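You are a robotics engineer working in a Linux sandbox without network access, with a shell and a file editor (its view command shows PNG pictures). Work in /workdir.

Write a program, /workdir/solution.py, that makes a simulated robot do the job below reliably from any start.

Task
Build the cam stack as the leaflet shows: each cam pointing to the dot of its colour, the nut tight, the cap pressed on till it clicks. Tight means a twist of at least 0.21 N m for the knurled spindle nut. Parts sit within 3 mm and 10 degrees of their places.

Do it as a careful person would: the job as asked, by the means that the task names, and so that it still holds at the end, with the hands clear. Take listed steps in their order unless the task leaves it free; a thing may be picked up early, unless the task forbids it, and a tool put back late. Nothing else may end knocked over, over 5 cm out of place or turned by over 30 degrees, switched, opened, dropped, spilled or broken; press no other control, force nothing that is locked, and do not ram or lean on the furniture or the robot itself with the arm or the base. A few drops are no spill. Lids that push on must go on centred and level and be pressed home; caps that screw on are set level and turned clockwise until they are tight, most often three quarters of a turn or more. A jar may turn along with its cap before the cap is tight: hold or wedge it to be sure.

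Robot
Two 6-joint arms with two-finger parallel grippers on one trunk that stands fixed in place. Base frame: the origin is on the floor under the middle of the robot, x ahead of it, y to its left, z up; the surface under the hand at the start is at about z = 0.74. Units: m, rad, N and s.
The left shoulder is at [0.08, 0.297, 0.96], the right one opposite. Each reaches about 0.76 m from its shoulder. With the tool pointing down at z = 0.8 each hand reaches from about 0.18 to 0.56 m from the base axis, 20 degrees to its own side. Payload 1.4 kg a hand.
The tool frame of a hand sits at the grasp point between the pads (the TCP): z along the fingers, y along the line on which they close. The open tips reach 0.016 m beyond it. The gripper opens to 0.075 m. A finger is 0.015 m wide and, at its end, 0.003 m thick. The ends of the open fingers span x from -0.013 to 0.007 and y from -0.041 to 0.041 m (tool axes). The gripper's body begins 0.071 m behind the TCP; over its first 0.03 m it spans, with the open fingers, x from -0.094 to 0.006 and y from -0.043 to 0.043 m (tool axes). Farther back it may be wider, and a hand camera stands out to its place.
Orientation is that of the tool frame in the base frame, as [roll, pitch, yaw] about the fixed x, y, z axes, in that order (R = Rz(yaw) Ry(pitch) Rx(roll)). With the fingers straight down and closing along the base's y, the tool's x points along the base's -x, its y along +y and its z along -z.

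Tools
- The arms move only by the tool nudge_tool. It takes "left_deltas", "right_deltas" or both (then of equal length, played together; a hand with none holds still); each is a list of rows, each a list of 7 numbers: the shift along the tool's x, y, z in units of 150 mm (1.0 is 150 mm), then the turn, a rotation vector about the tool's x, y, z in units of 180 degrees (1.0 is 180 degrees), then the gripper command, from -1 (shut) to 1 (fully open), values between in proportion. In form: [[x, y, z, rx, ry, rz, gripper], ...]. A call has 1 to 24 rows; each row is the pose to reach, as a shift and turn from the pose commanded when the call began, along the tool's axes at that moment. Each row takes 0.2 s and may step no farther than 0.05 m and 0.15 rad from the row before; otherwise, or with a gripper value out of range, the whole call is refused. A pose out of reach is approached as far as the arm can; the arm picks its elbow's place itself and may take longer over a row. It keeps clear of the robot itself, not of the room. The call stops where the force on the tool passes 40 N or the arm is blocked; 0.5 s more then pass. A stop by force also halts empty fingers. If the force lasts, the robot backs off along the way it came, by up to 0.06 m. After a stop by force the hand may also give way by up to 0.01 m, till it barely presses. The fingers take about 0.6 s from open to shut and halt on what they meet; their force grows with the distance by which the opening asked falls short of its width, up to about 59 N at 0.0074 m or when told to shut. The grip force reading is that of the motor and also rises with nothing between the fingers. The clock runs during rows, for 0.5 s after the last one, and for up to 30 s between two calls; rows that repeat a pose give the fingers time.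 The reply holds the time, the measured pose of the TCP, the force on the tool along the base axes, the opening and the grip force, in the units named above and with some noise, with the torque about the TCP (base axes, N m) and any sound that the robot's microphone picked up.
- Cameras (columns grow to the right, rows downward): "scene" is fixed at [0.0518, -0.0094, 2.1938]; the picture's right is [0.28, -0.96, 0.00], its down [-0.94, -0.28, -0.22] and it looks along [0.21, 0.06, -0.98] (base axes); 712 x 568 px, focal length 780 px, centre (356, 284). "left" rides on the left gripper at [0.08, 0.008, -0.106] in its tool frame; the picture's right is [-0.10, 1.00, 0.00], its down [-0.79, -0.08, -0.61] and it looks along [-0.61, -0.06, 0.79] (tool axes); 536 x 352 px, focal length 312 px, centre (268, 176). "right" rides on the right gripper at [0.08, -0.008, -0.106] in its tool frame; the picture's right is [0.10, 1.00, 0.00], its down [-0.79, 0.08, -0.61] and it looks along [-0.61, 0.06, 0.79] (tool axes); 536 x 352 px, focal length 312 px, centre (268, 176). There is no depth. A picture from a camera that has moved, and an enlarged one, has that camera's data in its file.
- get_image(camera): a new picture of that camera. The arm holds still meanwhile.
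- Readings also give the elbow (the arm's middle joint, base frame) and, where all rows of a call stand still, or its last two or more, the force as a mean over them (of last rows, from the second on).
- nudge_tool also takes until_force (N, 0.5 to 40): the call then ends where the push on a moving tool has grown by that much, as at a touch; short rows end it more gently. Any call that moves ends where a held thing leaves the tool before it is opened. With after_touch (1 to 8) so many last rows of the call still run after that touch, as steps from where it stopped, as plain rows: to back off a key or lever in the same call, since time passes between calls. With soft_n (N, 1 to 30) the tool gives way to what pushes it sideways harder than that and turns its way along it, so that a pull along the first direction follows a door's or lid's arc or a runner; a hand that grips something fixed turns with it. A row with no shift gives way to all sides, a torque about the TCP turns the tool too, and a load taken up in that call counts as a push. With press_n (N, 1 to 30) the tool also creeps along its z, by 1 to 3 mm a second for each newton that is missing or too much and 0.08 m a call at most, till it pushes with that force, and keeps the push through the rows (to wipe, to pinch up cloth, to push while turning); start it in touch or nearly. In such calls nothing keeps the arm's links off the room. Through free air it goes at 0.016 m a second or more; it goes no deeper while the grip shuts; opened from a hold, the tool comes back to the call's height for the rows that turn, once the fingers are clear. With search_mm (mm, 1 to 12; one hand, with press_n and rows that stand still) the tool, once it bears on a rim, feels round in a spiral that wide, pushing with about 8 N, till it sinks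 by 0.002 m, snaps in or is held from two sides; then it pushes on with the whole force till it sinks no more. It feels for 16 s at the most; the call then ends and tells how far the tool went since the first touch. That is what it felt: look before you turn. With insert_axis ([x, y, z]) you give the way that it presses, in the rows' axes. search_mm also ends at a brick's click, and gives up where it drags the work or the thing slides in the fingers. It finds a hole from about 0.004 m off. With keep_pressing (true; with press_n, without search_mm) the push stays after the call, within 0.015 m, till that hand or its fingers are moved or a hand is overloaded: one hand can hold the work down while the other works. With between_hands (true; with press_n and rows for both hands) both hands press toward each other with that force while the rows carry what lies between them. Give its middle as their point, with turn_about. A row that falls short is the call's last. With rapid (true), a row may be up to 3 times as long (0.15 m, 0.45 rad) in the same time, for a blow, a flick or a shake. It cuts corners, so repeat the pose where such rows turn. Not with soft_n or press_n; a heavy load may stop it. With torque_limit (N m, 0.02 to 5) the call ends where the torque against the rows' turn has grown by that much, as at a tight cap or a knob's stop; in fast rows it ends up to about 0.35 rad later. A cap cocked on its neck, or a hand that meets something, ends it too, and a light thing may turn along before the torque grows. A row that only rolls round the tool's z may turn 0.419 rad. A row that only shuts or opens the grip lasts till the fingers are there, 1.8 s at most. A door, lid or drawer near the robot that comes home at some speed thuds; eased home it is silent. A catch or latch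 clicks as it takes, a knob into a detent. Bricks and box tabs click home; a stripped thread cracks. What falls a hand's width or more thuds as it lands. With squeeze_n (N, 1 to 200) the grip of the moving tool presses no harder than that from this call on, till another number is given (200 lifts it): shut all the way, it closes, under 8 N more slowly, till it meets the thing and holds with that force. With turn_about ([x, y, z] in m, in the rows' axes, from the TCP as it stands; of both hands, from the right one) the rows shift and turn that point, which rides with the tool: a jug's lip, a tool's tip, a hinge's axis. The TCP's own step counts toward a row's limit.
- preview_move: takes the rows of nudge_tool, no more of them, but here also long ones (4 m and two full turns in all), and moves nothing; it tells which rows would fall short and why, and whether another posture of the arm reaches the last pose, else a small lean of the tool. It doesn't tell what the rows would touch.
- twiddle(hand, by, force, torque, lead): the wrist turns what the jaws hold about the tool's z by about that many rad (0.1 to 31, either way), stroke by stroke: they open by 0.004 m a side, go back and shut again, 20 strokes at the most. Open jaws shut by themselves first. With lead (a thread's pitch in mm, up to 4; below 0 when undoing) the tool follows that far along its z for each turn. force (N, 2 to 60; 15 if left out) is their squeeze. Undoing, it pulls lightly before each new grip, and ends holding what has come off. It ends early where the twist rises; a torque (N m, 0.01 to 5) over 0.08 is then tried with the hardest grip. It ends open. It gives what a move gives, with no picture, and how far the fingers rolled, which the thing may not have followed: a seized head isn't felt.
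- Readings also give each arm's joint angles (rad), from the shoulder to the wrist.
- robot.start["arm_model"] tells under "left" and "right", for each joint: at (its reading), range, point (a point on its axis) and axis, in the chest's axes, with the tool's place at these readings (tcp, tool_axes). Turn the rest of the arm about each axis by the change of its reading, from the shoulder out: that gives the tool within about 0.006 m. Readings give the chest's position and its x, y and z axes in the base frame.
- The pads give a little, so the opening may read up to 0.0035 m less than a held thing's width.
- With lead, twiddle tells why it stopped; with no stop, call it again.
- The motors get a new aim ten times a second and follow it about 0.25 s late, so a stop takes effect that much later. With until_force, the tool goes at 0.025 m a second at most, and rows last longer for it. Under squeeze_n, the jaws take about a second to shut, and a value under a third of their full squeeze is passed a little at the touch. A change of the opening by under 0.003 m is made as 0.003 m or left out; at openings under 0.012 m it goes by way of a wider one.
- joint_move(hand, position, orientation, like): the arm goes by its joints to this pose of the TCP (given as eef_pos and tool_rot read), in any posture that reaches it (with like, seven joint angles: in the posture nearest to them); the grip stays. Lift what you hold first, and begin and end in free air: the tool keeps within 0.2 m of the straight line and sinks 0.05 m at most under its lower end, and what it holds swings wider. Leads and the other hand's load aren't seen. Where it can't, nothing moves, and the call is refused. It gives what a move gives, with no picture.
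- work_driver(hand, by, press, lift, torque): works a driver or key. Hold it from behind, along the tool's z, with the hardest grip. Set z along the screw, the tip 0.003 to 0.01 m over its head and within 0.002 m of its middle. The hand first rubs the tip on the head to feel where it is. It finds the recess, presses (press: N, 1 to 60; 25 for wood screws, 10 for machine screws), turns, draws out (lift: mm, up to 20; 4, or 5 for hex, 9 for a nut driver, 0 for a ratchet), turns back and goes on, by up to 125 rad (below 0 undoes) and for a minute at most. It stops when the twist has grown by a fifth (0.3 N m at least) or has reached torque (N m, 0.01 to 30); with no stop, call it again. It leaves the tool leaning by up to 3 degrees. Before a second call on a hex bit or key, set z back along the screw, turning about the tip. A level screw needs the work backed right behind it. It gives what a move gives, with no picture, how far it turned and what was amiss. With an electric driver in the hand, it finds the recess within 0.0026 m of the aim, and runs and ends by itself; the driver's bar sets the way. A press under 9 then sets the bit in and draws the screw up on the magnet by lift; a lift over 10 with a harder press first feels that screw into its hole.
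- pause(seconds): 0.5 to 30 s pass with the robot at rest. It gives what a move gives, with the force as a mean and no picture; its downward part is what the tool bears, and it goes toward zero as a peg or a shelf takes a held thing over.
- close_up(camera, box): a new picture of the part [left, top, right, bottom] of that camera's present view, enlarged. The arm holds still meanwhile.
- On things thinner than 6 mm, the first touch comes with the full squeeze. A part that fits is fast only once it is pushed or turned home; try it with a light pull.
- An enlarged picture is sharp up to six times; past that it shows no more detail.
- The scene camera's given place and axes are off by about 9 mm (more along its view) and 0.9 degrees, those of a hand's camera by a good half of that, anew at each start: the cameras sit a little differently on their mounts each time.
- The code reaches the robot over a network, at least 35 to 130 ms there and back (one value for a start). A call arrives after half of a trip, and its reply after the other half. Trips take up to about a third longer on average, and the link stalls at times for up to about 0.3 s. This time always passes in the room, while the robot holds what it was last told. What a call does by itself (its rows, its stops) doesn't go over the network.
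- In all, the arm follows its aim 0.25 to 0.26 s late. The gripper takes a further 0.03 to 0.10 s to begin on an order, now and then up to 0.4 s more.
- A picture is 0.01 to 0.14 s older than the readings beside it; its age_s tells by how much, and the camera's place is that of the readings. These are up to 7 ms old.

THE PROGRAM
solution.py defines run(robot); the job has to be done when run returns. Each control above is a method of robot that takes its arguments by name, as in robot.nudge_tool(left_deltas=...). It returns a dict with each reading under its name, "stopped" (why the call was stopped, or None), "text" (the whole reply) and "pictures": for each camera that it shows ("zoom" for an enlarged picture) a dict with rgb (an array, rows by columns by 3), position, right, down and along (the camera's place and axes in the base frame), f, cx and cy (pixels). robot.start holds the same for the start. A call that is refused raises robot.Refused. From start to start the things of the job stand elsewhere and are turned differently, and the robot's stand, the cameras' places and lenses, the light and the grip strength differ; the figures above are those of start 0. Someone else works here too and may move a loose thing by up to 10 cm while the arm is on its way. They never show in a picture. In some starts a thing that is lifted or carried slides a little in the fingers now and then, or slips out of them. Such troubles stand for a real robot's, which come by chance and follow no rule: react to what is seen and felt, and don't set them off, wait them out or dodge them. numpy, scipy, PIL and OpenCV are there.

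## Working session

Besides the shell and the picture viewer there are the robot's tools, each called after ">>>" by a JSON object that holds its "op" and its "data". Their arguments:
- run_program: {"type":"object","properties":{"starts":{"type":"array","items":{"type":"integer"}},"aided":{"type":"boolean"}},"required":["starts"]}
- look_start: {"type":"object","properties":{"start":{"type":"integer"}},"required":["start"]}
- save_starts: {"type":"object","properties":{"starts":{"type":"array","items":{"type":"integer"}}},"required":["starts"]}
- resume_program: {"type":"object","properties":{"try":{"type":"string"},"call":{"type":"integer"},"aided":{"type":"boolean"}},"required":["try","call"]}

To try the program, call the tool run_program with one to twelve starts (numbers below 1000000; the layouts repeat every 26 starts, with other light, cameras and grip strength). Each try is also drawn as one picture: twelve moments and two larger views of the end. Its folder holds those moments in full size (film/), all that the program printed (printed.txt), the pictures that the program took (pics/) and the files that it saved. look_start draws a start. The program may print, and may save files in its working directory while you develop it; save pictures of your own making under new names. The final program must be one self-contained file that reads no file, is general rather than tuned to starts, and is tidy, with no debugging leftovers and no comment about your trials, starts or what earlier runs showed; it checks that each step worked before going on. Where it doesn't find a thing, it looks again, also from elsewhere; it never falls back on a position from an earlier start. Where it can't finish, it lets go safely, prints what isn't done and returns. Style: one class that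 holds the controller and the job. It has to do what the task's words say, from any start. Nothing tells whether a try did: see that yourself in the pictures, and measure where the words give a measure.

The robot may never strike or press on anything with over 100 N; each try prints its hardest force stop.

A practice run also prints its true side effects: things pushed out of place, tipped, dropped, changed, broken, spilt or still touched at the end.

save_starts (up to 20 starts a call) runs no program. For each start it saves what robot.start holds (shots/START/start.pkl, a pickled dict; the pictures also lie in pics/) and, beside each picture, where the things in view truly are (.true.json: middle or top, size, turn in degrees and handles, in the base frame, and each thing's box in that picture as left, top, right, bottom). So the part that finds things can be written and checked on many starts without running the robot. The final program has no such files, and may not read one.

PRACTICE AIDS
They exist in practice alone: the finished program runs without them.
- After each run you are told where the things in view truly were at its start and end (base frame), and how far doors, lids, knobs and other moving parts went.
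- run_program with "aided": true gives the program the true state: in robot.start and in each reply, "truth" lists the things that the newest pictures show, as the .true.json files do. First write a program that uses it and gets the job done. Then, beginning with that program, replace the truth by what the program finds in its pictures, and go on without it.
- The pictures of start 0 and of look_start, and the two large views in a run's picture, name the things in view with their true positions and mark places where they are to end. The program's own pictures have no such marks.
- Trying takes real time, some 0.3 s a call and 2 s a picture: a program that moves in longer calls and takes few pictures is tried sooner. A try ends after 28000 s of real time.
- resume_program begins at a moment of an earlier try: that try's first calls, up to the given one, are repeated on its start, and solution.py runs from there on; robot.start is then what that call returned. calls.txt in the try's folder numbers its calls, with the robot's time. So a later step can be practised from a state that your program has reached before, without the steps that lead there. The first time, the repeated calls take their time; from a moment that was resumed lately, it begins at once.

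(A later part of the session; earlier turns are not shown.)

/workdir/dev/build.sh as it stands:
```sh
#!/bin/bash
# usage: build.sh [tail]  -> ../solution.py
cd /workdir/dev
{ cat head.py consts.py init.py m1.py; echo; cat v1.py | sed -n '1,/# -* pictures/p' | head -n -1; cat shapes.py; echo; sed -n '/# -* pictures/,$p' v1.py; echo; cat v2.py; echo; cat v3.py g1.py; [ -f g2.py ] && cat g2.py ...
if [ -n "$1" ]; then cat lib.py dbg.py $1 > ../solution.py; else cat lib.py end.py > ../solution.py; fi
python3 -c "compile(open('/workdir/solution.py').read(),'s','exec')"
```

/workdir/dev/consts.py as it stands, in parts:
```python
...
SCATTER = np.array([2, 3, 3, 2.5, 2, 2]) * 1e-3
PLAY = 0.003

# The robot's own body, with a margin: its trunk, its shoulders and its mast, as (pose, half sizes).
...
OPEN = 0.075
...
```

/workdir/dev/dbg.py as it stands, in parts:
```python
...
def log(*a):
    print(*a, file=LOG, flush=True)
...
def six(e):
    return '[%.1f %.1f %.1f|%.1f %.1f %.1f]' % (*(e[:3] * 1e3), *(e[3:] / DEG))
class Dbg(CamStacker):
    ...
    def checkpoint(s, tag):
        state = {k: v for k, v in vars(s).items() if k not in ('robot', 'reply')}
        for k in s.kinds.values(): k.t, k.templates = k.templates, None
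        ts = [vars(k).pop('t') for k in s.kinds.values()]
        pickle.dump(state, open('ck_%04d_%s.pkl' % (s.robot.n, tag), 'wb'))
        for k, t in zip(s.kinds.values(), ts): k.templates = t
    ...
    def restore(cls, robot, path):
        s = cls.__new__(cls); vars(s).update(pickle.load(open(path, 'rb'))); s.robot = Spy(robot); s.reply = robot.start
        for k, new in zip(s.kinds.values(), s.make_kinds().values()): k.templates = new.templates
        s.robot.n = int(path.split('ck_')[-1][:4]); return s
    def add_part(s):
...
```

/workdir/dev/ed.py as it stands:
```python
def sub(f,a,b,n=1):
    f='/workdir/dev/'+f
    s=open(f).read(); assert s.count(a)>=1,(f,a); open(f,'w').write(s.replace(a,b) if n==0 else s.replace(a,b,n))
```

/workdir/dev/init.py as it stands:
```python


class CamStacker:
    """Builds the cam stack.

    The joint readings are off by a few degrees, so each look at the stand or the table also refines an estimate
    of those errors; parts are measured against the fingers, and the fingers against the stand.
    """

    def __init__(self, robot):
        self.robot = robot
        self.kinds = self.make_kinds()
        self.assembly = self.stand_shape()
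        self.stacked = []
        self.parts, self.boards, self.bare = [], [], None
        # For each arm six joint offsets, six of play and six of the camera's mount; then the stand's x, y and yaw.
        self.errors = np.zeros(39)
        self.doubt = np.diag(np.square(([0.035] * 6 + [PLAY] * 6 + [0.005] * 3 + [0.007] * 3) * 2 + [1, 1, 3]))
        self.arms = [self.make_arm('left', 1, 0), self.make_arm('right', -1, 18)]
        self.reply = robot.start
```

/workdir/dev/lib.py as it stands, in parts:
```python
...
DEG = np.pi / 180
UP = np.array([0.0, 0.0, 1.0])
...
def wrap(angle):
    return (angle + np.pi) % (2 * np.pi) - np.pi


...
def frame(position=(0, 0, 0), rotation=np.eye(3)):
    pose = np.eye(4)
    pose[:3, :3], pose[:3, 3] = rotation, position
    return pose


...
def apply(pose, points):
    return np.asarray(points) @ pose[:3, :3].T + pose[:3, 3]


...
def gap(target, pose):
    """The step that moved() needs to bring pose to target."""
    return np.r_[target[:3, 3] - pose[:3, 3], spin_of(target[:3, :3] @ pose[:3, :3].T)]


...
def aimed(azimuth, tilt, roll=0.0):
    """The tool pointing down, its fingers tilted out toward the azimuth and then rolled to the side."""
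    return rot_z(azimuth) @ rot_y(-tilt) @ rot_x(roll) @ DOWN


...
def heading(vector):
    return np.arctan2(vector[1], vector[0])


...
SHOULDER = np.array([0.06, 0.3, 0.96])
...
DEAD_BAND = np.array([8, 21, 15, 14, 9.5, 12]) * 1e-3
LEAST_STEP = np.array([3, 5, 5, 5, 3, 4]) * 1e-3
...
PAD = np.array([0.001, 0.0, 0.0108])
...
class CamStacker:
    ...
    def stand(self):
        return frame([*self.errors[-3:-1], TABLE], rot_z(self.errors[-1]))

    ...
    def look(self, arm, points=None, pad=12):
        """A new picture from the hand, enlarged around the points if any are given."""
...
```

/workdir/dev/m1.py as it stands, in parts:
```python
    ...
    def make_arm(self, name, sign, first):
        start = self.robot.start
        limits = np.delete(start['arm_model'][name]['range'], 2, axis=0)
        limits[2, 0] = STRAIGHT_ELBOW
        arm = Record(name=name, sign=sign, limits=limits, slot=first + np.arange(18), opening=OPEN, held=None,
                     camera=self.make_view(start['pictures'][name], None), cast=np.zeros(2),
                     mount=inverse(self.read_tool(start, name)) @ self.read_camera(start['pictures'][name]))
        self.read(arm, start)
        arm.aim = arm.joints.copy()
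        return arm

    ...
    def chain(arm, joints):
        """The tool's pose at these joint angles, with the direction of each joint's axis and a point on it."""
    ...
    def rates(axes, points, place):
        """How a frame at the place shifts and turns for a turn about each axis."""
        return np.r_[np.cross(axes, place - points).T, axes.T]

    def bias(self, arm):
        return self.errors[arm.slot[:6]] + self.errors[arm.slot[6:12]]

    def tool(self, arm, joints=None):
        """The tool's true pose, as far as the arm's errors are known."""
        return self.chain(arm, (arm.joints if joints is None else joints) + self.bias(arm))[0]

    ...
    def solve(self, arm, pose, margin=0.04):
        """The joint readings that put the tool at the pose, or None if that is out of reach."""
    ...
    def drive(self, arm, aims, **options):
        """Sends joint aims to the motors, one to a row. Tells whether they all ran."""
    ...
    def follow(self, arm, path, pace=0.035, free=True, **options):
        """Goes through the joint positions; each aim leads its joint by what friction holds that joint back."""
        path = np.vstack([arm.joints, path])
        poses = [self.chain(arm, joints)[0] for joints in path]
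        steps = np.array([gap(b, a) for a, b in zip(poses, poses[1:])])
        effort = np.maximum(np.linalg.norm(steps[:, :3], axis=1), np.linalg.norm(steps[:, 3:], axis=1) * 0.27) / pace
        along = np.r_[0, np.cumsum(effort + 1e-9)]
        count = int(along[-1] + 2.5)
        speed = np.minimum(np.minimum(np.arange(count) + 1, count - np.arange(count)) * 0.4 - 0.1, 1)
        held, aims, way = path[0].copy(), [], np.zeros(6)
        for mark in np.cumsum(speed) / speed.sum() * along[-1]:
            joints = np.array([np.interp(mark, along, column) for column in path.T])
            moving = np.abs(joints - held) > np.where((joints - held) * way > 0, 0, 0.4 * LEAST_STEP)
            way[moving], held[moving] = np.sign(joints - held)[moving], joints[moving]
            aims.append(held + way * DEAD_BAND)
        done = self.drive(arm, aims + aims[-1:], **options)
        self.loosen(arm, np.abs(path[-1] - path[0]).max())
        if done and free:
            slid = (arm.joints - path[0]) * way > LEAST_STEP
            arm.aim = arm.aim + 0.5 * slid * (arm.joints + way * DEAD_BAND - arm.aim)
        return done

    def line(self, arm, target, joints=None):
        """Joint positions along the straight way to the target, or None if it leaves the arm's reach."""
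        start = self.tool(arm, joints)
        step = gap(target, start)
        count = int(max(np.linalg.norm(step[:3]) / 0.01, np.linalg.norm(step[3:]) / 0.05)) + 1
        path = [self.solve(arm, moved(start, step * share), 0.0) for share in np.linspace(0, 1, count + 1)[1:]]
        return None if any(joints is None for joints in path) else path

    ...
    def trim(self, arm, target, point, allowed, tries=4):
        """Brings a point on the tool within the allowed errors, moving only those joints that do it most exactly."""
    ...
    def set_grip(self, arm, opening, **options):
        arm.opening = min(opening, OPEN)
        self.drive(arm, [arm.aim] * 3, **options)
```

>>> {"op": "resume_program", "data": {"try": "024_start6", "call": 459, "aided": true}}

```text
start 6: the program ran to its end; ended at 858 s after 34 calls; force stops 0; side effects: none; picture: runs/026_start6/film.png
truly, at the start (base frame, m): spindle stand middle [0.522, -0.103, 0.826], turned 68.0 degrees; red cam middle [0.553, 0.272, 0.762], turned 72.0 degrees; brass spacer ring middle [0.457, -0.216, 0.762], turned -137.0 degrees; white cam middle [0.486, 0.198, 0.762], turned 138.0 degrees; brass spacer ring middle [0.374, -0.286, 0.744], turned -106.0 degrees; green cam middle [0.414, 0.179, 0.762], turned -120.0 degrees; brass spacer ring middle [0.402, -0.469, 0.744], turned 73.0 degrees; yellow cam middle [0.561, 0.182, 0.762], turned 21.0 degrees; brass spacer ring middle [0.627, -0.244, 0.744], turned 94.0 degrees; blue cam middle [0.551, 0.356, 0.762], turned 47.0 degrees; brass spacer ring middle [0.427, -0.421, 0.762], turned -36.0 degrees; orange cam middle [0.373, 0.313, 0.744], turned 59.0 degrees; bronze bearing sleeve middle [0.452, -0.367, 0.765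], turned 9.0 degrees; knurled spindle nut middle [0.55, -0.351, 0.765], turned -90.0 degrees; black spindle cap middle [0.518, -0.434, 0.769], turned -146.0 degrees; black parts board middle [0.51, -0.32, 0.749], turned -90.0 degrees
truly, at the end (base frame, m): spindle stand middle [0.376, 0.002, 0.826], turned 66.0 degrees; red cam middle [0.383, 0.002, 0.768], turned 6.0 degrees; white cam middle [0.373, 0.007, 0.786], turned 126.0 degrees; green cam middle [0.374, -0.004, 0.804], turned -114.0 degrees; yellow cam middle [0.379, 0.007, 0.822], turned 66.0 degrees; blue cam middle [0.38, -0.004, 0.84], turned -54.0 degrees; orange cam middle [0.37, 0.001, 0.858], turned -174.0 degrees; bronze bearing sleeve middle [0.452, -0.367, 0.765], turned 9.0 degrees; knurled spindle nut middle [0.376, 0.002, 0.879], turned -37.0 degrees; black spindle cap middle [0.518, -0.434, 0.769], turned -146.0 degrees; black parts board middle [0.505, 0.263, 0.749], turned -87.0 degrees; black parts board middle [0.51, -0.32, 0.749], turned -90.0 degrees; cam stack leaflet middle [0.777, 0.023, 0.873], turned -90.0 degrees
[-1. -1.  1. -1.  0.  1.]
2 [0.6 0.3 -2.8|-0.5 -0.2 -0.2] [ 2.  8. -1. -4.  8.  6.] [  7. -29.  16. -12.   5. -15.] [ 1. -1.  1. -1.  0. -1.]
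2 [1.2 0.1 -2.0|-0.0 0.3 0.2] [ -3.  11. -10.   4.  -3.  -7.] [ -7. -32.  25. -18.  -8.  15.] [-1. -1.  1. -1.  0.  1.]
2 [0.1 0.2 -1.8|-0.3 0.0 0.1] [ 2.  7. -3.  1.  3. -1.] [  7. -28.  17. -15.   8. -12.] [ 1. -1.  1. -1.  0. -1.]
False 0.036
1 [0.4 -1.2 -2.1|-0.1 0.4 -0.1] [-4.  4.  1.  1. -4. -2.] [ -4. -25.  14.   1.  -5.   1.] [0. 0. 0. 0. 0. 0.]
2 [1.5 -1.7 -2.8|-0.3 0.2 -0.1] [-4.  8. -2. -0.  3. -2.] [ -4. -29.  17. -14.   7.  14.] [-1. -1.  1. -1.  0.  1.]
2 [-1.9 1.7 -2.4|-0.1 0.5 0.0] [ 4.  9. -5.  4. -5.  4.] [  4. -30.  20. -18.  -5. -16.] [ 1. -1.  1. -1.  0. -1.]
2 [2.5 -1.6 -2.7|-0.4 0.2 -0.1] [ -5.  13. -11.   5.   3.  -3.] [ -3. -34.  26. -19.   6.  15.] [-1. -1.  1. -1.  0.  1.]
2 [-0.9 0.2 -2.3|0.0 0.2 0.1] [ 1.  0.  9. -7. -3. -1.] [  7. -21.   6.  -7.  -7. -11.] [ 1. -1.  1. -1.  0. -1.]
False 0.02
1 [-1.2 -2.3 0.7|-0.5 0.5 0.1] [-2.  1. -4. 15. -1. -4.] [  3.  -1. -11.  -1.  11.   3.] [0. 0. 0. 0. 0. 0.]
2 [1.4 -1.9 -2.4|-0.4 0.2 -0.0] [-4.  9. -6.  4.  3. -3.] [ -4. -30.  21. -18.   6.  15.] [-1. -1.  1. -1.  0.  1.]
2 [-0.7 0.6 -3.1|-0.1 0.5 -0.1] [ 0.  9. -4.  2. -5.  2.] [  8. -30.  19. -16.  -5. -14.] [ 1. -1.  1. -1.  0. -1.]
2 [1.0 -1.8 -3.6|-0.3 0.2 -0.4] [-4.  5.  7. -6.  3.  3.] [ -4. -26.   8.  -8.   7.   9.] [-1. -1.  1. -1.  0.  1.]
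2 [-1.3 1.3 -2.0|-0.0 0.3 0.1] [ 3.  4.  0. -1. -3.  1.] [  5. -25.  15. -13.  -6. -13.] [ 1. -1.  1. -1.  0. -1.]
False 0.036
1 [-1.1 -2.9 0.3|-0.6 0.5 -0.4] [-3.  2. -3. 14.  1.  3.] [ -5.  19. -12.   0.   9.   9.] [-1.  1. -1.  1.  0.  1.]
1 [-0.2 -0.9 -2.9|-0.3 0.3 -0.2] [-1.  4.  5. -2.  1.  3.] [ -7. -25.  10. -12.  -0.   9.] [-1. -1.  1. -1.  0.  1.]
1 [-0.1 0.3 -3.6|-0.3 0.2 0.0] [ 1.  9. -1. -2.  1.  0.] [  7. -30.  16. -12.   0. -12.] [ 1. -1.  1. -1.  0. -1.]
1 [0.8 -1.1 -2.2|-0.3 0.4 -0.1] [-3. 10. -8.  6.  0. -1.] [ -5. -31.  23. -20.   1.  13.] [-1. -1.  1. -1.  0.  1.]
1 [-0.9 0.1 -3.5|-0.4 0.4 0.1] [ 2.  9. -0.  1.  0. -1.] [  6. -30.  15. -15.  -0. -11.] [ 1. -1.  1. -1.  0. -1.]
[[    0.     0.     0.     0.     0.     0.]
 [   16.    24.   -43.    19.     0.  -177.]
 [   33.    41.   -73.    32.     0.  -352.]
 [   51.    49.   -88.    39.     0.  -527.]
 [   68.    48.   -86.    38.     0.  -702.]
 [   86.    38.   -67.    29.     0.  -877.]
 [  103.    19.   -33.    15.     0. -1053.]
 [  118.    -7.    12.    -5.     0. -1230.]]
```

```bash
cd /workdir/dev; python3 - <<'EOF'
from ed import sub
sub('m1.py',"""        held, aims, way = path[0].copy(), [], np.zeros(6)
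""","""        held, turned, aims, way = path[0].copy(), path[0].copy(), [], np.zeros(6)
""")
sub('m1.py',"""            way[moving], held[moving] = np.sign(joints - held)[moving], joints[moving]
""","""            turned = np.where(moving & ((joints - held) * way < 0), held, turned)
            way[moving], held[moving] = np.sign(joints - held)[moving], joints[moving]
""")
sub('m1.py',"slid = (arm.joints - path[0]) * way > LEAST_STEP","slid = (arm.joints - turned) * way > LEAST_STEP + np.where(turned == path[0], 0, DEAD_BAND)")
EOF
cat > s4.py <<'EOF'
def T(J, arm):
    J.look(arm)
    return ' '.join('%s %s yaw %.0f;' % (t['name'][-3:], np.array(t['centre']) * 1e3, t['yaw']) for t in J.robot.last if 'nut' in t['name'] or 'stand' in t['name'])
def run(robot):
    J = Dbg.restore(robot, '/workdir/runs/024_start6/ck_0459_grip.pkl')
    np.set_printoptions(precision=2)
    arm = J.arms[1]
    az = heading(J.stand[:3, 3] - SHOULDER * [1, arm.sign, 1])
    def at(h, s): return frame(J.stand[:3, 3] + h * UP - aimed(az + s, 0) @ [0, 0, 0.009], aimed(az + s, 0))
    def arc(h, a, b): return [J.solve(arm, at(h, s)) for s in np.linspace(a, b, 30)[1:]]
    def E(s): return '%.1f %.1f %.1f;' % tuple(gap(J.tool(arm), at(h, s))[:3] * 1e3)
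    S = 65 * DEG; h = 0.143; s = 0
    for k in range(19):
        J.follow(arm, arc(h, s, S), 0.036)
        e = E(S)
        J.trim(arm, at(h, S), PAD, np.array([0.002, 0.002, 0.0015, 0.03, 0.03, 0.2]), 2); e += E(S)
        J.set_grip(arm, 0, squeeze_n=20); e += E(S)
        w = arm.width
        ok = J.follow(arm, arc(h, S, -S), 0.036, False, torque_limit=0.15)
        s = wrap(heading(J.tool(arm)[:3, 1]) - np.pi / 2 - az); e += E(s)
        r = J.reply
        print(k, e, '%.1f' % (w * 1e3), r['stopped'], '%.0f' % (s / DEG), r['right_moment'][2], '%.0f' % ((arm.aim - arm.joints)[5] * 1e3), T(J, arm))
        nut = [t for t in J.robot.last if 'nut' in t['name']][0]
        h -= 0.00054
        if k == 12: J.checkpoint('near')
        if not ok or w < 0.029: J.checkpoint('tight'); break
        J.set_grip(arm, 0.046)
EOF
./build.sh s4.py
```

```text
(no output)
```

>>> {"op": "resume_program", "data": {"try": "024_start6", "call": 459, "aided": true}}

```text
start 6: the program ran to its end; ended at 813 s after 25 calls; force stops 0; side effects: cams nut is still touched; picture: runs/027_start6/film.png
truly, at the start (base frame, m): spindle stand middle [0.522, -0.103, 0.826], turned 68.0 degrees; red cam middle [0.553, 0.272, 0.762], turned 72.0 degrees; brass spacer ring middle [0.457, -0.216, 0.762], turned -137.0 degrees; white cam middle [0.486, 0.198, 0.762], turned 138.0 degrees; brass spacer ring middle [0.374, -0.286, 0.744], turned -106.0 degrees; green cam middle [0.414, 0.179, 0.762], turned -120.0 degrees; brass spacer ring middle [0.402, -0.469, 0.744], turned 73.0 degrees; yellow cam middle [0.561, 0.182, 0.762], turned 21.0 degrees; brass spacer ring middle [0.627, -0.244, 0.744], turned 94.0 degrees; blue cam middle [0.551, 0.356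, 0.762], turned 47.0 degrees; brass spacer ring middle [0.427, -0.421, 0.762], turned -36.0 degrees; orange cam middle [0.373, 0.313, 0.744], turned 59.0 degrees; bronze bearing sleeve middle [0.452, -0.367, 0.765], turned 9.0 degrees; knurled spindle nut middle [0.55, -0.351, 0.765], turned -90.0 degrees; black spindle cap middle [0.518, -0.434, 0.769], turned -146.0 degrees; black parts board middle [0.51, -0.32, 0.749], turned -90.0 degrees
truly, at the end (base frame, m): spindle stand middle [0.376, 0.002, 0.826], turned 66.0 degrees; red cam middle [0.383, 0.002, 0.768], turned 6.0 degrees; white cam middle [0.373, 0.007, 0.786], turned 126.0 degrees; green cam middle [0.374, -0.004, 0.804], turned -114.0 degrees; yellow cam middle [0.379, 0.007, 0.822], turned 66.0 degrees; blue cam middle [0.38, -0.004, 0.84], turned -54.0 degrees; orange cam middle [0.37, 0.001, 0.858], turned -174.0 degrees; bronze bearing sleeve middle [0.452, -0.367, 0.765], turned 9.0 degrees; knurled spindle nut middle [0.376, 0.002, 0.877], turned 172.0 degrees; black spindle cap middle [0.518, -0.434, 0.769], turned -146.0 degrees; black parts board middle [0.505, 0.263, 0.749], turned -87.0 degrees; black parts board middle [0.51, -0.32, 0.749], turned -90.0 degrees; cam stack leaflet middle [0.777, 0.023, 0.873], turned -90.0 degrees
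0 -0.2 1.4 -4.0;1.3 -0.4 -0.9;0.2 -0.0 -1.2;1.4 -0.8 -1.9; 31.1 None -65 0.12 18 and [376.   2. 826.] yaw 66; nut [376.   2. 879.] yaw -165;
1 -0.5 0.0 -3.2;1.6 0.8 -0.8;0.1 0.4 -0.9;0.4 -0.6 -1.6; 31.3 None -65 0.09 18 and [376.   2. 826.] yaw 66; nut [376.   2. 878.] yaw 68;
2 0.8 -0.6 -1.4;0.8 -0.6 -1.4;0.4 -0.8 -2.4;-1.5 0.4 -3.4; 31.5 None -65 0.13 21 and [376.   2. 826.] yaw 66; nut [376.   2. 878.] yaw -61;
3 1.3 0.8 -1.8;1.0 -0.7 -0.4;0.5 0.5 -0.4;0.1 -0.4 -2.1; 31.1 stopped in row 21 (right hand): the torque grew by the amount asked; the commanded pose is now the measured one -65 -0.1 0 and [376.   2. 826.] yaw 66; nut [376.   2. 877.] yaw 172;
```

```bash
cd /workdir/dev; ls ../runs/027_start6/ck*; cat > s4.py <<'EOF'
def T(J, arm):
    J.look(arm)
    return ' '.join('%s %s yaw %.0f;' % (t['name'][-3:], np.array(t['centre']) * 1e3, t['yaw']) for t in J.robot.last if 'nut' in t['name'] or 'stand' in t['name'])
def run(robot):
    import glob
    J = Dbg.restore(robot, glob.glob('/workdir/runs/027_start6/ck_*_tight.pkl')[0])
    np.set_printoptions(precision=2)
    arm = J.arms[1]
    az = heading(J.stand[:3, 3] - SHOULDER * [1, arm.sign, 1])
    def at(h, s): return frame(J.stand[:3, 3] + h * UP - aimed(az + s, 0) @ [0, 0, 0.009], aimed(az + s, 0))
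    def arc(h, a, b): return [J.solve(arm, at(h, s)) for s in np.linspace(a, b, 30)[1:]]
    def E(s): return '%.1f %.1f %.1f;' % tuple(gap(J.tool(arm), at(h, s))[:3] * 1e3)
    S = 65 * DEG; h = 0.143 - 4 * 0.00054; s = -S
    J.set_grip(arm, 0.046)
    for k in range(11):
        J.follow(arm, arc(h, s, S), 0.036)
        e = E(S)
        J.trim(arm, at(h, S), PAD, np.array([0.002, 0.002, 0.0015, 0.03, 0.03, 0.2]), 2); e += E(S)
        J.set_grip(arm, 0, squeeze_n=20); e += E(S)
        w = arm.width
        ok = J.follow(arm, arc(h, S, -S), 0.036, False)
        s = wrap(heading(J.tool(arm)[:3, 1]) - np.pi / 2 - az); e += E(s)
        r = J.reply
        print(k, e, '%.1f' % (w * 1e3), r['stopped'], '%.0f' % (s / DEG), r['right_moment'][2], '%.0f' % ((arm.aim - arm.joints)[5] * 1e3), T(J, arm))
        h -= 0.00054
        J.set_grip(arm, 0.046)
        if k == 9: J.checkpoint('near')
    J.follow(arm, arc(h, s, S), 0.036); J.trim(arm, at(h, S), PAD, np.array([0.002, 0.002, 0.0015, 0.03, 0.03, 0.2]), 2)
    J.set_grip(arm, 0, squeeze_n=30)
    for s in np.arange(55, -66, -10) * DEG:
        J.follow(arm, arc(h, s + 10 * DEG, s), 0.02, False); r = J.reply
        print('%.0f' % (s / DEG), E(s), r['right_moment'], r['right_wrist_force'], np.rint((arm.aim - arm.joints) * 1e3), T(J, arm))
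EOF
./build.sh s4.py
```

```text
../runs/027_start6/ck_0484_tight.pkl
```

>>> {"op": "resume_program", "data": {"try": "027_start6", "call": 484, "aided": true}}

```text
start 6: the program ran to its end; ended at 999 s after 87 calls; force stops 0; side effects: cams orange is still touched; cams nut is still touched; picture: runs/028_start6/film.png
truly, at the start (base frame, m): spindle stand middle [0.522, -0.103, 0.826], turned 68.0 degrees; red cam middle [0.553, 0.272, 0.762], turned 72.0 degrees; brass spacer ring middle [0.457, -0.216, 0.762], turned -137.0 degrees; white cam middle [0.486, 0.198, 0.762], turned 138.0 degrees; brass spacer ring middle [0.374, -0.286, 0.744], turned -106.0 degrees; green cam middle [0.414, 0.179, 0.762], turned -120.0 degrees; brass spacer ring middle [0.402, -0.469, 0.744], turned 73.0 degrees; yellow cam middle [0.561, 0.182, 0.762], turned 21.0 degrees; brass spacer ring middle [0.627, -0.244, 0.744], turned 94.0 degrees; blue cam middle [0.551, 0.356, 0.762], turned 47.0 degrees; brass spacer ring middle [0.427, -0.421, 0.762], turned -36.0 degrees; orange cam middle [0.373, 0.313, 0.744], turned 59.0 degrees; bronze bearing sleeve middle [0.452, -0.367, 0.765], turned 9.0 degrees; knurled spindle nut middle [0.55, -0.351, 0.765], turned -90.0 degrees; black spindle cap middle [0.518, -0.434, 0.769], turned -146.0 degrees; black parts board middle [0.51, -0.32, 0.749], turned -90.0 degrees
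truly, at the end (base frame, m): spindle stand middle [0.376, 0.002, 0.826], turned 64.0 degrees; red cam middle [0.383, 0.002, 0.768], turned 4.0 degrees; white cam middle [0.372, 0.007, 0.786], turned 124.0 degrees; green cam middle [0.373, -0.004, 0.804], turned -115.0 degrees; yellow cam middle [0.379, 0.008, 0.822], turned 64.0 degrees; blue cam middle [0.379, -0.003, 0.84], turned -57.0 degrees; orange cam middle [0.369, 0.002, 0.858], turned 179.0 degrees; bronze bearing sleeve middle [0.452, -0.367, 0.765], turned 9.0 degrees; knurled spindle nut middle [0.376, 0.002, 0.871], turned 59.0 degrees; black spindle cap middle [0.518, -0.434, 0.769], turned -146.0 degrees; black parts board middle [0.505, 0.263, 0.749], turned -87.0 degrees; black parts board middle [0.51, -0.32, 0.749], turned -90.0 degrees; cam stack leaflet middle [0.777, 0.023, 0.873], turned -90.0 degrees
 826.] yaw 66; nut [376.   2. 873.] yaw -13;
7 0.1 0.2 0.4;0.1 0.2 0.4;-0.3 1.2 0.2;0.5 -0.3 -1.2; 31.1 None -65 0.08 22 and [376.   2. 826.] yaw 66; nut [376.   2. 873.] yaw -143;
8 -0.3 -0.7 -0.2;-0.3 -0.7 -0.2;-0.0 -0.4 -0.1;-0.7 0.1 -1.2; 31.1 None -65 0.1 19 and [376.   2. 826.] yaw 66; nut [376.   2. 872.] yaw 87;
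9 0.4 0.2 0.6;0.4 0.2 0.6;-0.4 0.4 -0.3;0.0 0.0 -1.6; 31.1 None -65 0.12 19 and [376.   2. 826.] yaw 66; nut [376.   2. 872.] yaw -43;
10 0.5 0.7 0.4;0.5 0.7 0.4;-0.2 0.6 -0.1;-0.5 0.0 -1.1; 31.1 None -65 0.1 20 and [376.   2. 826.] yaw 66; nut [376.   2. 871.] yaw -172;
55 -0.0 -2.6 -1.7; [-0.11, -0.04, 0.07] [-8.5, -7.8, 0.0] [ -3.  21. -22.  13.  -5.  23.] and [376.   2. 826.] yaw 66; nut [376.   2. 871.] yaw 178;
45 0.1 -2.8 -1.6; [0.0, 0.07, 0.13] [-8.1, -8.2, -0.7] [ -3.  24. -28.  18.  11.  19.] and [376.   2. 826.] yaw 66; nut [376.   2. 871.] yaw 168;
35 -0.3 -2.6 -1.4; [-0.14, 0.13, 0.12] [-6.9, -7.2, 0.1] [ -4.  22. -23.  13.   2.  18.] and [376.   2. 826.] yaw 66; nut [376.   2. 871.] yaw 158;
25 -0.3 -2.5 -1.7; [0.08, -0.14, 0.11] [-9.3, -9.5, 0.0] [ -4.  18. -18.  10.  12.  14.] and [376.   2. 826.] yaw 66; nut [376.   2. 871.] yaw 148;
15 -0.6 -2.4 -1.8; [0.13, -0.04, 0.1] [-9.9, -8.9, -0.7] [ -5.  20. -22.  12.  12.  18.] and [376.   2. 826.] yaw 66; nut [376.   2. 871.] yaw 138;
5 -0.9 -2.3 -1.8; [-0.05, 0.14, 0.1] [-8.5, -7.6, 0.0] [ -5.  25. -31.  20.  12.  19.] and [376.   2. 826.] yaw 66; nut [376.   2. 871.] yaw 128;
-5 -1.1 -2.0 -1.9; [0.2, -0.13, 0.15] [-10.8, -9.3, 0.0] [ -6.  23. -28.  17.  13.  23.] and [376.   2. 826.] yaw 66; nut [376.   2. 871.] yaw 119;
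-15 -0.0 -0.8 -1.0; [0.08, 0.07, 0.12] [9.0, 8.0, 1.5] [ -6. -20.   9. -10.  12.  19.] and [376.   2. 826.] yaw 66; nut [376.   2. 871.] yaw 108;
-25 -0.3 -0.5 -1.0; [0.28, -0.11, 0.16] [7.0, 8.4, 1.9] [ -7. -25.  17. -16.  12.  22.] and [376.   2. 826.] yaw 65; nut [376.   2. 871.] yaw 99;
-35 -0.4 -0.3 -1.1; [0.21, -0.17, 0.14] [7.0, 8.5, 0.7] [ -7. -28.  21. -19.  14.  23.] and [376.   2. 826.] yaw 65; nut [376.   2. 871.] yaw 89;
-45 -0.2 -0.1 -1.6; [0.25, -0.05, 0.11] [8.3, 7.5, 0.9] [ -8. -30.  23. -19.  14.  28.] and [376.   2. 826.] yaw 65; nut [376.   2. 871.] yaw 79;
-55 -0.3 0.0 -1.9; [0.1, -0.06, 0.22] [7.4, 6.6, 0.5] [ -8. -24.  12.  -9.  12.  23.] and [376.   2. 826.] yaw 65; nut [376.   2. 871.] yaw 69;
-65 -0.7 0.4 -1.5; [0.1, -0.08, 0.19] [7.5, 8.0, -0.1] [ -8. -22.  11.  -8.  14.  24.] and [376.   2. 826.] yaw 64; nut [376.   2. 871.] yaw 59;
```

```bash
cd /workdir/dev; ls ../runs/028_start6/ck*; cat > s4.py <<'EOF'
def T(J, arm):
    J.look(arm)
    return ' '.join('%s %.0f yaw %.0f;' % (t['name'][-7:], t['centre'][2] * 1e3, t['yaw']) for t in J.robot.last if 'nut' in t['name'] or 'stand' in t['name'] or 'orange' in t['name'])
def run(robot):
    import glob
    J = Dbg.restore(robot, glob.glob('/workdir/runs/028_start6/ck_*_near.pkl')[0])
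    np.set_printoptions(precision=2)
    arm = J.arms[1]
    az = heading(J.stand[:3, 3] - SHOULDER * [1, arm.sign, 1])
    def at(h, s): return frame(J.stand[:3, 3] + h * UP - aimed(az + s, 0) @ [0, 0, 0.009], aimed(az + s, 0))
    def arc(h, a, b): return [J.solve(arm, at(h, s)) for s in np.linspace(a, b, 30)[1:]]
    def E(s): return '%.1f %.1f %.1f;' % tuple(gap(J.tool(arm), at(h, s))[:3] * 1e3)
    S = 65 * DEG; h = 0.138; s = -S
    for k in range(3):
        J.set_grip(arm, 0.046)
        J.follow(arm, arc(h, s, S), 0.036)
        J.trim(arm, at(h, S), PAD, np.array([0.002, 0.002, 0.0015, 0.03, 0.03, 0.2]), 2)
        J.set_grip(arm, 0, squeeze_n=30)
        if k == 2: J.checkpoint('last'); break
        ok = J.follow(arm, arc(h, S, -S), 0.036, False); r = J.reply
        print(k, E(s), r['right_moment'][2], '%.0f' % ((arm.aim - arm.joints)[5] * 1e3), T(J, arm))
    for s in np.arange(55, -66, -10) * DEG:
        J.follow(arm, arc(h, s + 10 * DEG, s), 0.02, False); r = J.reply
        print('%.0f' % (s / DEG), E(s), r['right_moment'][2], np.rint((arm.aim - arm.joints) * 1e3), T(J, arm))
EOF
./build.sh s4.py
```

```text
../runs/028_start6/ck_0538_near.pkl
```

>>> {"op": "resume_program", "data": {"try": "028_start6", "call": 538, "aided": true}}

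```text
start 6: the program ran to its end; ended at 1014 s after 39 calls; force stops 0; side effects: cams nut is still touched; picture: runs/029_start6/film.png
truly, at the start (base frame, m): spindle stand middle [0.522, -0.103, 0.826], turned 68.0 degrees; red cam middle [0.553, 0.272, 0.762], turned 72.0 degrees; brass spacer ring middle [0.457, -0.216, 0.762], turned -137.0 degrees; white cam middle [0.486, 0.198, 0.762], turned 138.0 degrees; brass spacer ring middle [0.374, -0.286, 0.744], turned -106.0 degrees; green cam middle [0.414, 0.179, 0.762], turned -120.0 degrees; brass spacer ring middle [0.402, -0.469, 0.744], turned 73.0 degrees; yellow cam middle [0.561, 0.182, 0.762], turned 21.0 degrees; brass spacer ring middle [0.627, -0.244, 0.744], turned 94.0 degrees; blue cam middle [0.551, 0.356, 0.762], turned 47.0 degrees; brass spacer ring middle [0.427, -0.421, 0.762], turned -36.0 degrees; orange cam middle [0.373, 0.313, 0.744], turned 59.0 degrees; bronze bearing sleeve middle [0.452, -0.367, 0.765], turned 9.0 degrees; knurled spindle nut middle [0.55, -0.351, 0.765], turned -90.0 degrees; black spindle cap middle [0.518, -0.434, 0.769], turned -146.0 degrees; black parts board middle [0.51, -0.32, 0.749], turned -90.0 degrees
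truly, at the end (base frame, m): spindle stand middle [0.377, 0.001, 0.826], turned 50.0 degrees; red cam middle [0.383, -0.001, 0.768], turned -10.0 degrees; white cam middle [0.374, 0.007, 0.786], turned 110.0 degrees; green cam middle [0.373, -0.004, 0.804], turned -129.0 degrees; yellow cam middle [0.381, 0.006, 0.822], turned 49.0 degrees; blue cam middle [0.378, -0.005, 0.84], turned -73.0 degrees; orange cam middle [0.37, 0.002, 0.858], turned 167.0 degrees; bronze bearing sleeve middle [0.452, -0.367, 0.765], turned 9.0 degrees; knurled spindle nut middle [0.377, 0.001, 0.87], turned -71.0 degrees; black spindle cap middle [0.518, -0.434, 0.769], turned -146.0 degrees; black parts board middle [0.505, 0.263, 0.749], turned -87.0 degrees; black parts board middle [0.51, -0.32, 0.749], turned -90.0 degrees; cam stack leaflet middle [0.777, 0.023, 0.873], turned -90.0 degrees
0 -0.3 0.0 -2.5; 0.07 23 e stand 826 yaw 66; nge cam 858 yaw -172; dle nut 871 yaw -172;
1 -0.4 -0.2 -2.7; 0.1 22 e stand 826 yaw 66; nge cam 858 yaw -172; dle nut 871 yaw 59;
55 -0.4 -1.7 -0.9; 0.1 [ -4.  34. -39.  30.  -4.  19.] e stand 826 yaw 66; nge cam 858 yaw -172; dle nut 871 yaw 49;
45 -0.1 -1.8 -0.8; 0.08 [ -6.  29. -32.  24.   9.  21.] e stand 826 yaw 66; nge cam 858 yaw -172; dle nut 871 yaw 38;
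35 -0.4 -1.8 -0.8; 0.08 [ -5.  33. -39.  29.   4.  18.] e stand 826 yaw 66; nge cam 858 yaw -172; dle nut 870 yaw 28;
25 -0.3 -1.7 -0.7; 0.08 [ -6.  25. -25.  17.   9.  20.] e stand 826 yaw 66; nge cam 858 yaw -172; dle nut 870 yaw 18;
15 -0.5 -1.5 -0.7; 0.07 [ -6.  27. -28.  20.   0.  15.] e stand 826 yaw 66; nge cam 858 yaw -172; dle nut 870 yaw 8;
5 -0.4 -1.6 -0.8; 0.09 [ -7.  26. -27.  19.   8.  18.] e stand 826 yaw 66; nge cam 858 yaw -172; dle nut 870 yaw -2;
-5 -0.6 -1.2 -1.0; 0.08 [ -7.  27. -30.  22.   2.  15.] e stand 826 yaw 66; nge cam 858 yaw -172; dle nut 870 yaw -12;
-15 0.9 -0.3 -0.3; 0.12 [ -7. -15.   4.  -3.   9.  17.] e stand 826 yaw 66; nge cam 858 yaw -173; dle nut 870 yaw -22;
-25 0.8 -0.1 -0.4; 0.17 [ -7. -19.  10.  -6.   2.  22.] e stand 826 yaw 66; nge cam 858 yaw -173; dle nut 870 yaw -32;
-35 0.8 -0.2 -0.6; 0.18 [ -8. -21.  13.  -9.   9.  27.] e stand 826 yaw 66; nge cam 858 yaw -174; dle nut 870 yaw -42;
-45 0.3 -0.2 -1.0; 0.25 [ -8. -20.   9.  -4.   2.  37.] e stand 826 yaw 65; nge cam 858 yaw -176; dle nut 870 yaw -51;
-55 1.3 -1.0 -1.0; 0.25 [ -7. -16.   3.   2.   7.  37.] e stand 826 yaw 59; nge cam 858 yaw 176; dle nut 870 yaw -61;
-65 0.3 -0.8 -0.8; 0.21 [ -5. -20.  10.  -7.  -5.  32.] e stand 826 yaw 50; nge cam 858 yaw 167; dle nut 870 yaw -71;
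```

```bash
cd /workdir/dev; ls ../runs/029_start6/ck*; python3 - <<'EOF'
from ed import sub
sub('consts.py',"PLAY = 0.003\n","STIFFNESS = np.array([80, 80, 80, 10, 10, 10])\nPLAY = 0.003\n")
sub('m1.py',"aims.append(held + way * DEAD_BAND)","aims.append(held + way * DEAD_BAND + self.flex(arm, held, arm.push))")
sub('m1.py',"        if done and free:","        if done and free and not arm.push:")
sub('m1.py',"opening=OPEN, held=None,","opening=OPEN, held=None, push=0,")
sub('m1.py',"                arm.aim = arm.joints.copy()\n                return False","                arm.aim, arm.push = arm.joints.copy(), 0\n                return False")
sub('m1.py','''    def line(self, arm''','''    def flex(self, arm, joints, force):
        """How far the soft joints give while the pads push straight down with the force."""
        pose, axes, points = self.chain(arm, joints + self.bias(arm))
        return -force * self.rates(axes, points, apply(pose, PAD))[2] / STIFFNESS

    def press(self, arm, force):
        """Eases the downward push of the hand to this force, and keeps it there."""
        change = self.flex(arm, arm.joints, force - arm.push)
        count, arm.push = int(abs(force - arm.push) / 4) + 2, force
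        return self.drive(arm, arm.aim + np.outer(np.linspace(0, 1, count + 1)[1:], change))

    def line(self, arm''')
sub('dbg.py',"        s.robot.n = int(","        for a in s.arms: vars(a).setdefault('push', 0)\n        s.robot.n = int(")
EOF
cat > s4.py <<'EOF'
def T(J, arm):
    J.look(arm)
    return ' '.join('%s %.0f yaw %.0f;' % (t['name'][-3:], t['centre'][2] * 1e3, t['yaw']) for t in J.robot.last if 'nut' in t['name'] or 'stand' in t['name'] or 'orange' in t['name'])
def run(robot):
    import glob
    J = Dbg.restore(robot, glob.glob('/workdir/runs/029_start6/ck_*_last.pkl')[0])
    np.set_printoptions(precision=2)
    arm = J.arms[1]
    az = heading(J.stand[:3, 3] - SHOULDER * [1, arm.sign, 1])
    def at(h, s): return frame(J.stand[:3, 3] + h * UP - aimed(az + s, 0) @ [0, 0, 0.009], aimed(az + s, 0))
    def arc(h, a, b): return [J.solve(arm, at(h, s)) for s in np.linspace(a, b, 30)[1:]]
    def E(s): return six(gap(J.tool(arm), at(h, s)))
    S = 65 * DEG; h = 0.138; s = S
    J.set_grip(arm, 0, squeeze_n=60)
    for k in range(2):
        for f in (10, 20):
            J.press(arm, f); r = J.reply; log(f, E(S), r['right_wrist_force'], r['right_moment'], r['right_grasp_force'])
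        for s in np.arange(50, -71, -15) * DEG:
            J.follow(arm, arc(h, s + 15 * DEG, s), 0.02, False); r = J.reply
            log('%.0f' % (s / DEG), E(s), r['right_wrist_force'][2], r['right_moment'][2], np.rint((arm.aim - arm.joints - J.flex(arm, arm.joints, arm.push)) * 1e3)[4:], T(J, arm))
        if k: break
        J.press(arm, 0); J.set_grip(arm, 0.046)
        J.follow(arm, arc(h, s, S), 0.036)
        J.trim(arm, at(h, S), PAD, np.array([0.002, 0.002, 0.0015, 0.03, 0.03, 0.2]), 2)
        J.set_grip(arm, 0)
EOF
./build.sh s4.py
```

```text
../runs/029_start6/ck_0551_last.pkl
```

>>> {"op": "resume_program", "data": {"try": "029_start6", "call": 551, "aided": true}}

```text
start 6: the program ran to its end; ended at 1047 s after 45 calls; force stops 0; side effects: cams orange is still touched; cams nut is still touched; picture: runs/030_start6/film.png
truly, at the start (base frame, m): spindle stand middle [0.522, -0.103, 0.826], turned 68.0 degrees; red cam middle [0.553, 0.272, 0.762], turned 72.0 degrees; brass spacer ring middle [0.457, -0.216, 0.762], turned -137.0 degrees; white cam middle [0.486, 0.198, 0.762], turned 138.0 degrees; brass spacer ring middle [0.374, -0.286, 0.744], turned -106.0 degrees; green cam middle [0.414, 0.179, 0.762], turned -120.0 degrees; brass spacer ring middle [0.402, -0.469, 0.744], turned 73.0 degrees; yellow cam middle [0.561, 0.182, 0.762], turned 21.0 degrees; brass spacer ring middle [0.627, -0.244, 0.744], turned 94.0 degrees; blue cam middle [0.551, 0.356, 0.762], turned 47.0 degrees; brass spacer ring middle [0.427, -0.421, 0.762], turned -36.0 degrees; orange cam middle [0.373, 0.313, 0.744], turned 59.0 degrees; bronze bearing sleeve middle [0.452, -0.367, 0.765], turned 9.0 degrees; knurled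 spindle nut middle [0.55, -0.351, 0.765], turned -90.0 degrees; black spindle cap middle [0.518, -0.434, 0.769], turned -146.0 degrees; black parts board middle [0.51, -0.32, 0.749], turned -90.0 degrees
truly, at the end (base frame, m): spindle stand middle [0.378, 0.002, 0.826], turned 34.0 degrees; red cam middle [0.384, -0.001, 0.768], turned -26.0 degrees; white cam middle [0.378, 0.008, 0.786], turned 94.0 degrees; green cam middle [0.373, -0.002, 0.804], turned -145.0 degrees; yellow cam middle [0.384, 0.006, 0.822], turned 33.0 degrees; blue cam middle [0.378, -0.004, 0.84], turned -90.0 degrees; orange cam middle [0.372, 0.005, 0.858], turned 149.0 degrees; bronze bearing sleeve middle [0.452, -0.367, 0.765], turned 9.0 degrees; knurled spindle nut middle [0.378, 0.002, 0.87], turned 171.0 degrees; black spindle cap middle [0.518, -0.434, 0.769], turned -146.0 degrees; black parts board middle [0.505, 0.263, 0.749], turned -87.0 degrees; black parts board middle [0.51, -0.32, 0.749], turned -90.0 degrees; cam stack leaflet middle [0.777, 0.023, 0.873], turned -90.0 degrees
```

```bash
cat /workdir/runs/030_start6/log.txt
```

```text
10 [-1.0 1.6 -1.7|0.2 -0.1 0.6] [6.2, 7.2, 8.8] [-0.25, 0.26, -0.09] 57.7
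20 [-1.8 2.0 -3.3|0.4 0.0 0.9] [2.4, 4.3, 16.2] [-0.31, 0.24, -0.12] 58.2
50 [-0.3 0.0 -4.3|0.0 0.4 0.4] 16.9 0.07 [13. 21.] and 826 yaw 66; cam 858 yaw -172; nut 871 yaw 43;
35 [-0.2 0.2 -4.4|0.0 0.3 0.4] 16.1 0.13 [13. 21.] and 826 yaw 66; cam 858 yaw -172; nut 870 yaw 28;
20 [-0.1 0.3 -4.5|-0.0 0.3 0.0] 15.5 0.1 [12. 14.] and 826 yaw 66; cam 858 yaw -172; nut 870 yaw 13;
5 [0.1 0.2 -4.6|-0.1 0.3 0.0] 15.7 0.07 [11. 14.] and 826 yaw 66; cam 858 yaw -172; nut 870 yaw -3;
-10 [0.7 -0.3 -4.2|0.1 -0.3 0.1] 17.8 0.13 [ 8. 14.] and 826 yaw 66; cam 858 yaw -172; nut 870 yaw -18;
-25 [0.6 -0.3 -4.4|0.2 -0.4 0.3] 17.2 0.11 [-10.  17.] and 826 yaw 66; cam 858 yaw -173; nut 870 yaw -33;
-40 [0.5 -0.8 -4.6|0.0 -0.4 1.2] 16.5 0.21 [-1. 31.] and 826 yaw 66; cam 858 yaw -174; nut 870 yaw -47;
-55 [0.2 -0.9 -4.9|0.0 -0.5 2.9] 16.6 0.47 [-10.  60.] and 826 yaw 66; cam 858 yaw -176; nut 870 yaw -60;
-70 [0.8 -2.5 -5.8|-0.4 -0.8 3.0] 16.3 0.58 [-16.  62.] and 826 yaw 57; cam 858 yaw 174; nut 870 yaw -74;
10 [-0.3 0.8 -2.1|0.6 -0.0 0.7] [6.8, 5.7, 8.8] [-0.31, 0.42, -0.07] 59.9
20 [-1.2 1.3 -3.9|0.6 0.1 0.8] [4.7, 4.0, 17.5] [-0.31, 0.34, -0.12] 59.8
50 [0.4 1.0 -5.5|-0.4 0.4 3.4] 16.6 0.53 [13. 68.] and 826 yaw 48; cam 858 yaw 164; nut 870 yaw -86;
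35 [0.9 1.4 -7.3|-0.1 0.3 1.7] 14.7 0.31 [ 4. 40.] and 826 yaw 43; cam 858 yaw 158; nut 870 yaw -92;
20 [2.0 2.0 -8.1|-0.0 0.1 3.4] 15.0 0.59 [15. 66.] and 826 yaw 37; cam 858 yaw 152; nut 870 yaw -98;
5 [2.5 1.4 -8.5|0.3 0.2 0.7] 14.5 0.18 [ 4. 26.] and 826 yaw 34; cam 858 yaw 149; nut 870 yaw -114;
-10 [3.0 0.7 -7.7|0.2 -0.4 0.8] 16.3 0.24 [10. 27.] and 826 yaw 34; cam 858 yaw 149; nut 870 yaw -129;
-25 [3.0 0.3 -7.9|0.2 -0.6 0.8] 15.5 0.21 [-1. 27.] and 826 yaw 34; cam 858 yaw 149; nut 870 yaw -144;
-40 [2.7 -0.1 -8.1|0.1 -0.7 0.8] 16.0 0.25 [-12.  26.] and 826 yaw 34; cam 858 yaw 149; nut 870 yaw -159;
-55 [2.6 -0.5 -8.6|-0.1 -0.6 1.0] 14.5 0.19 [-13.  29.] and 826 yaw 34; cam 858 yaw 149; nut 870 yaw -174;
-70 [2.2 -0.8 -9.0|-0.3 -0.5 1.2] 15.8 0.27 [-14.  34.] and 826 yaw 34; cam 858 yaw 149; nut 870 yaw 171;
```

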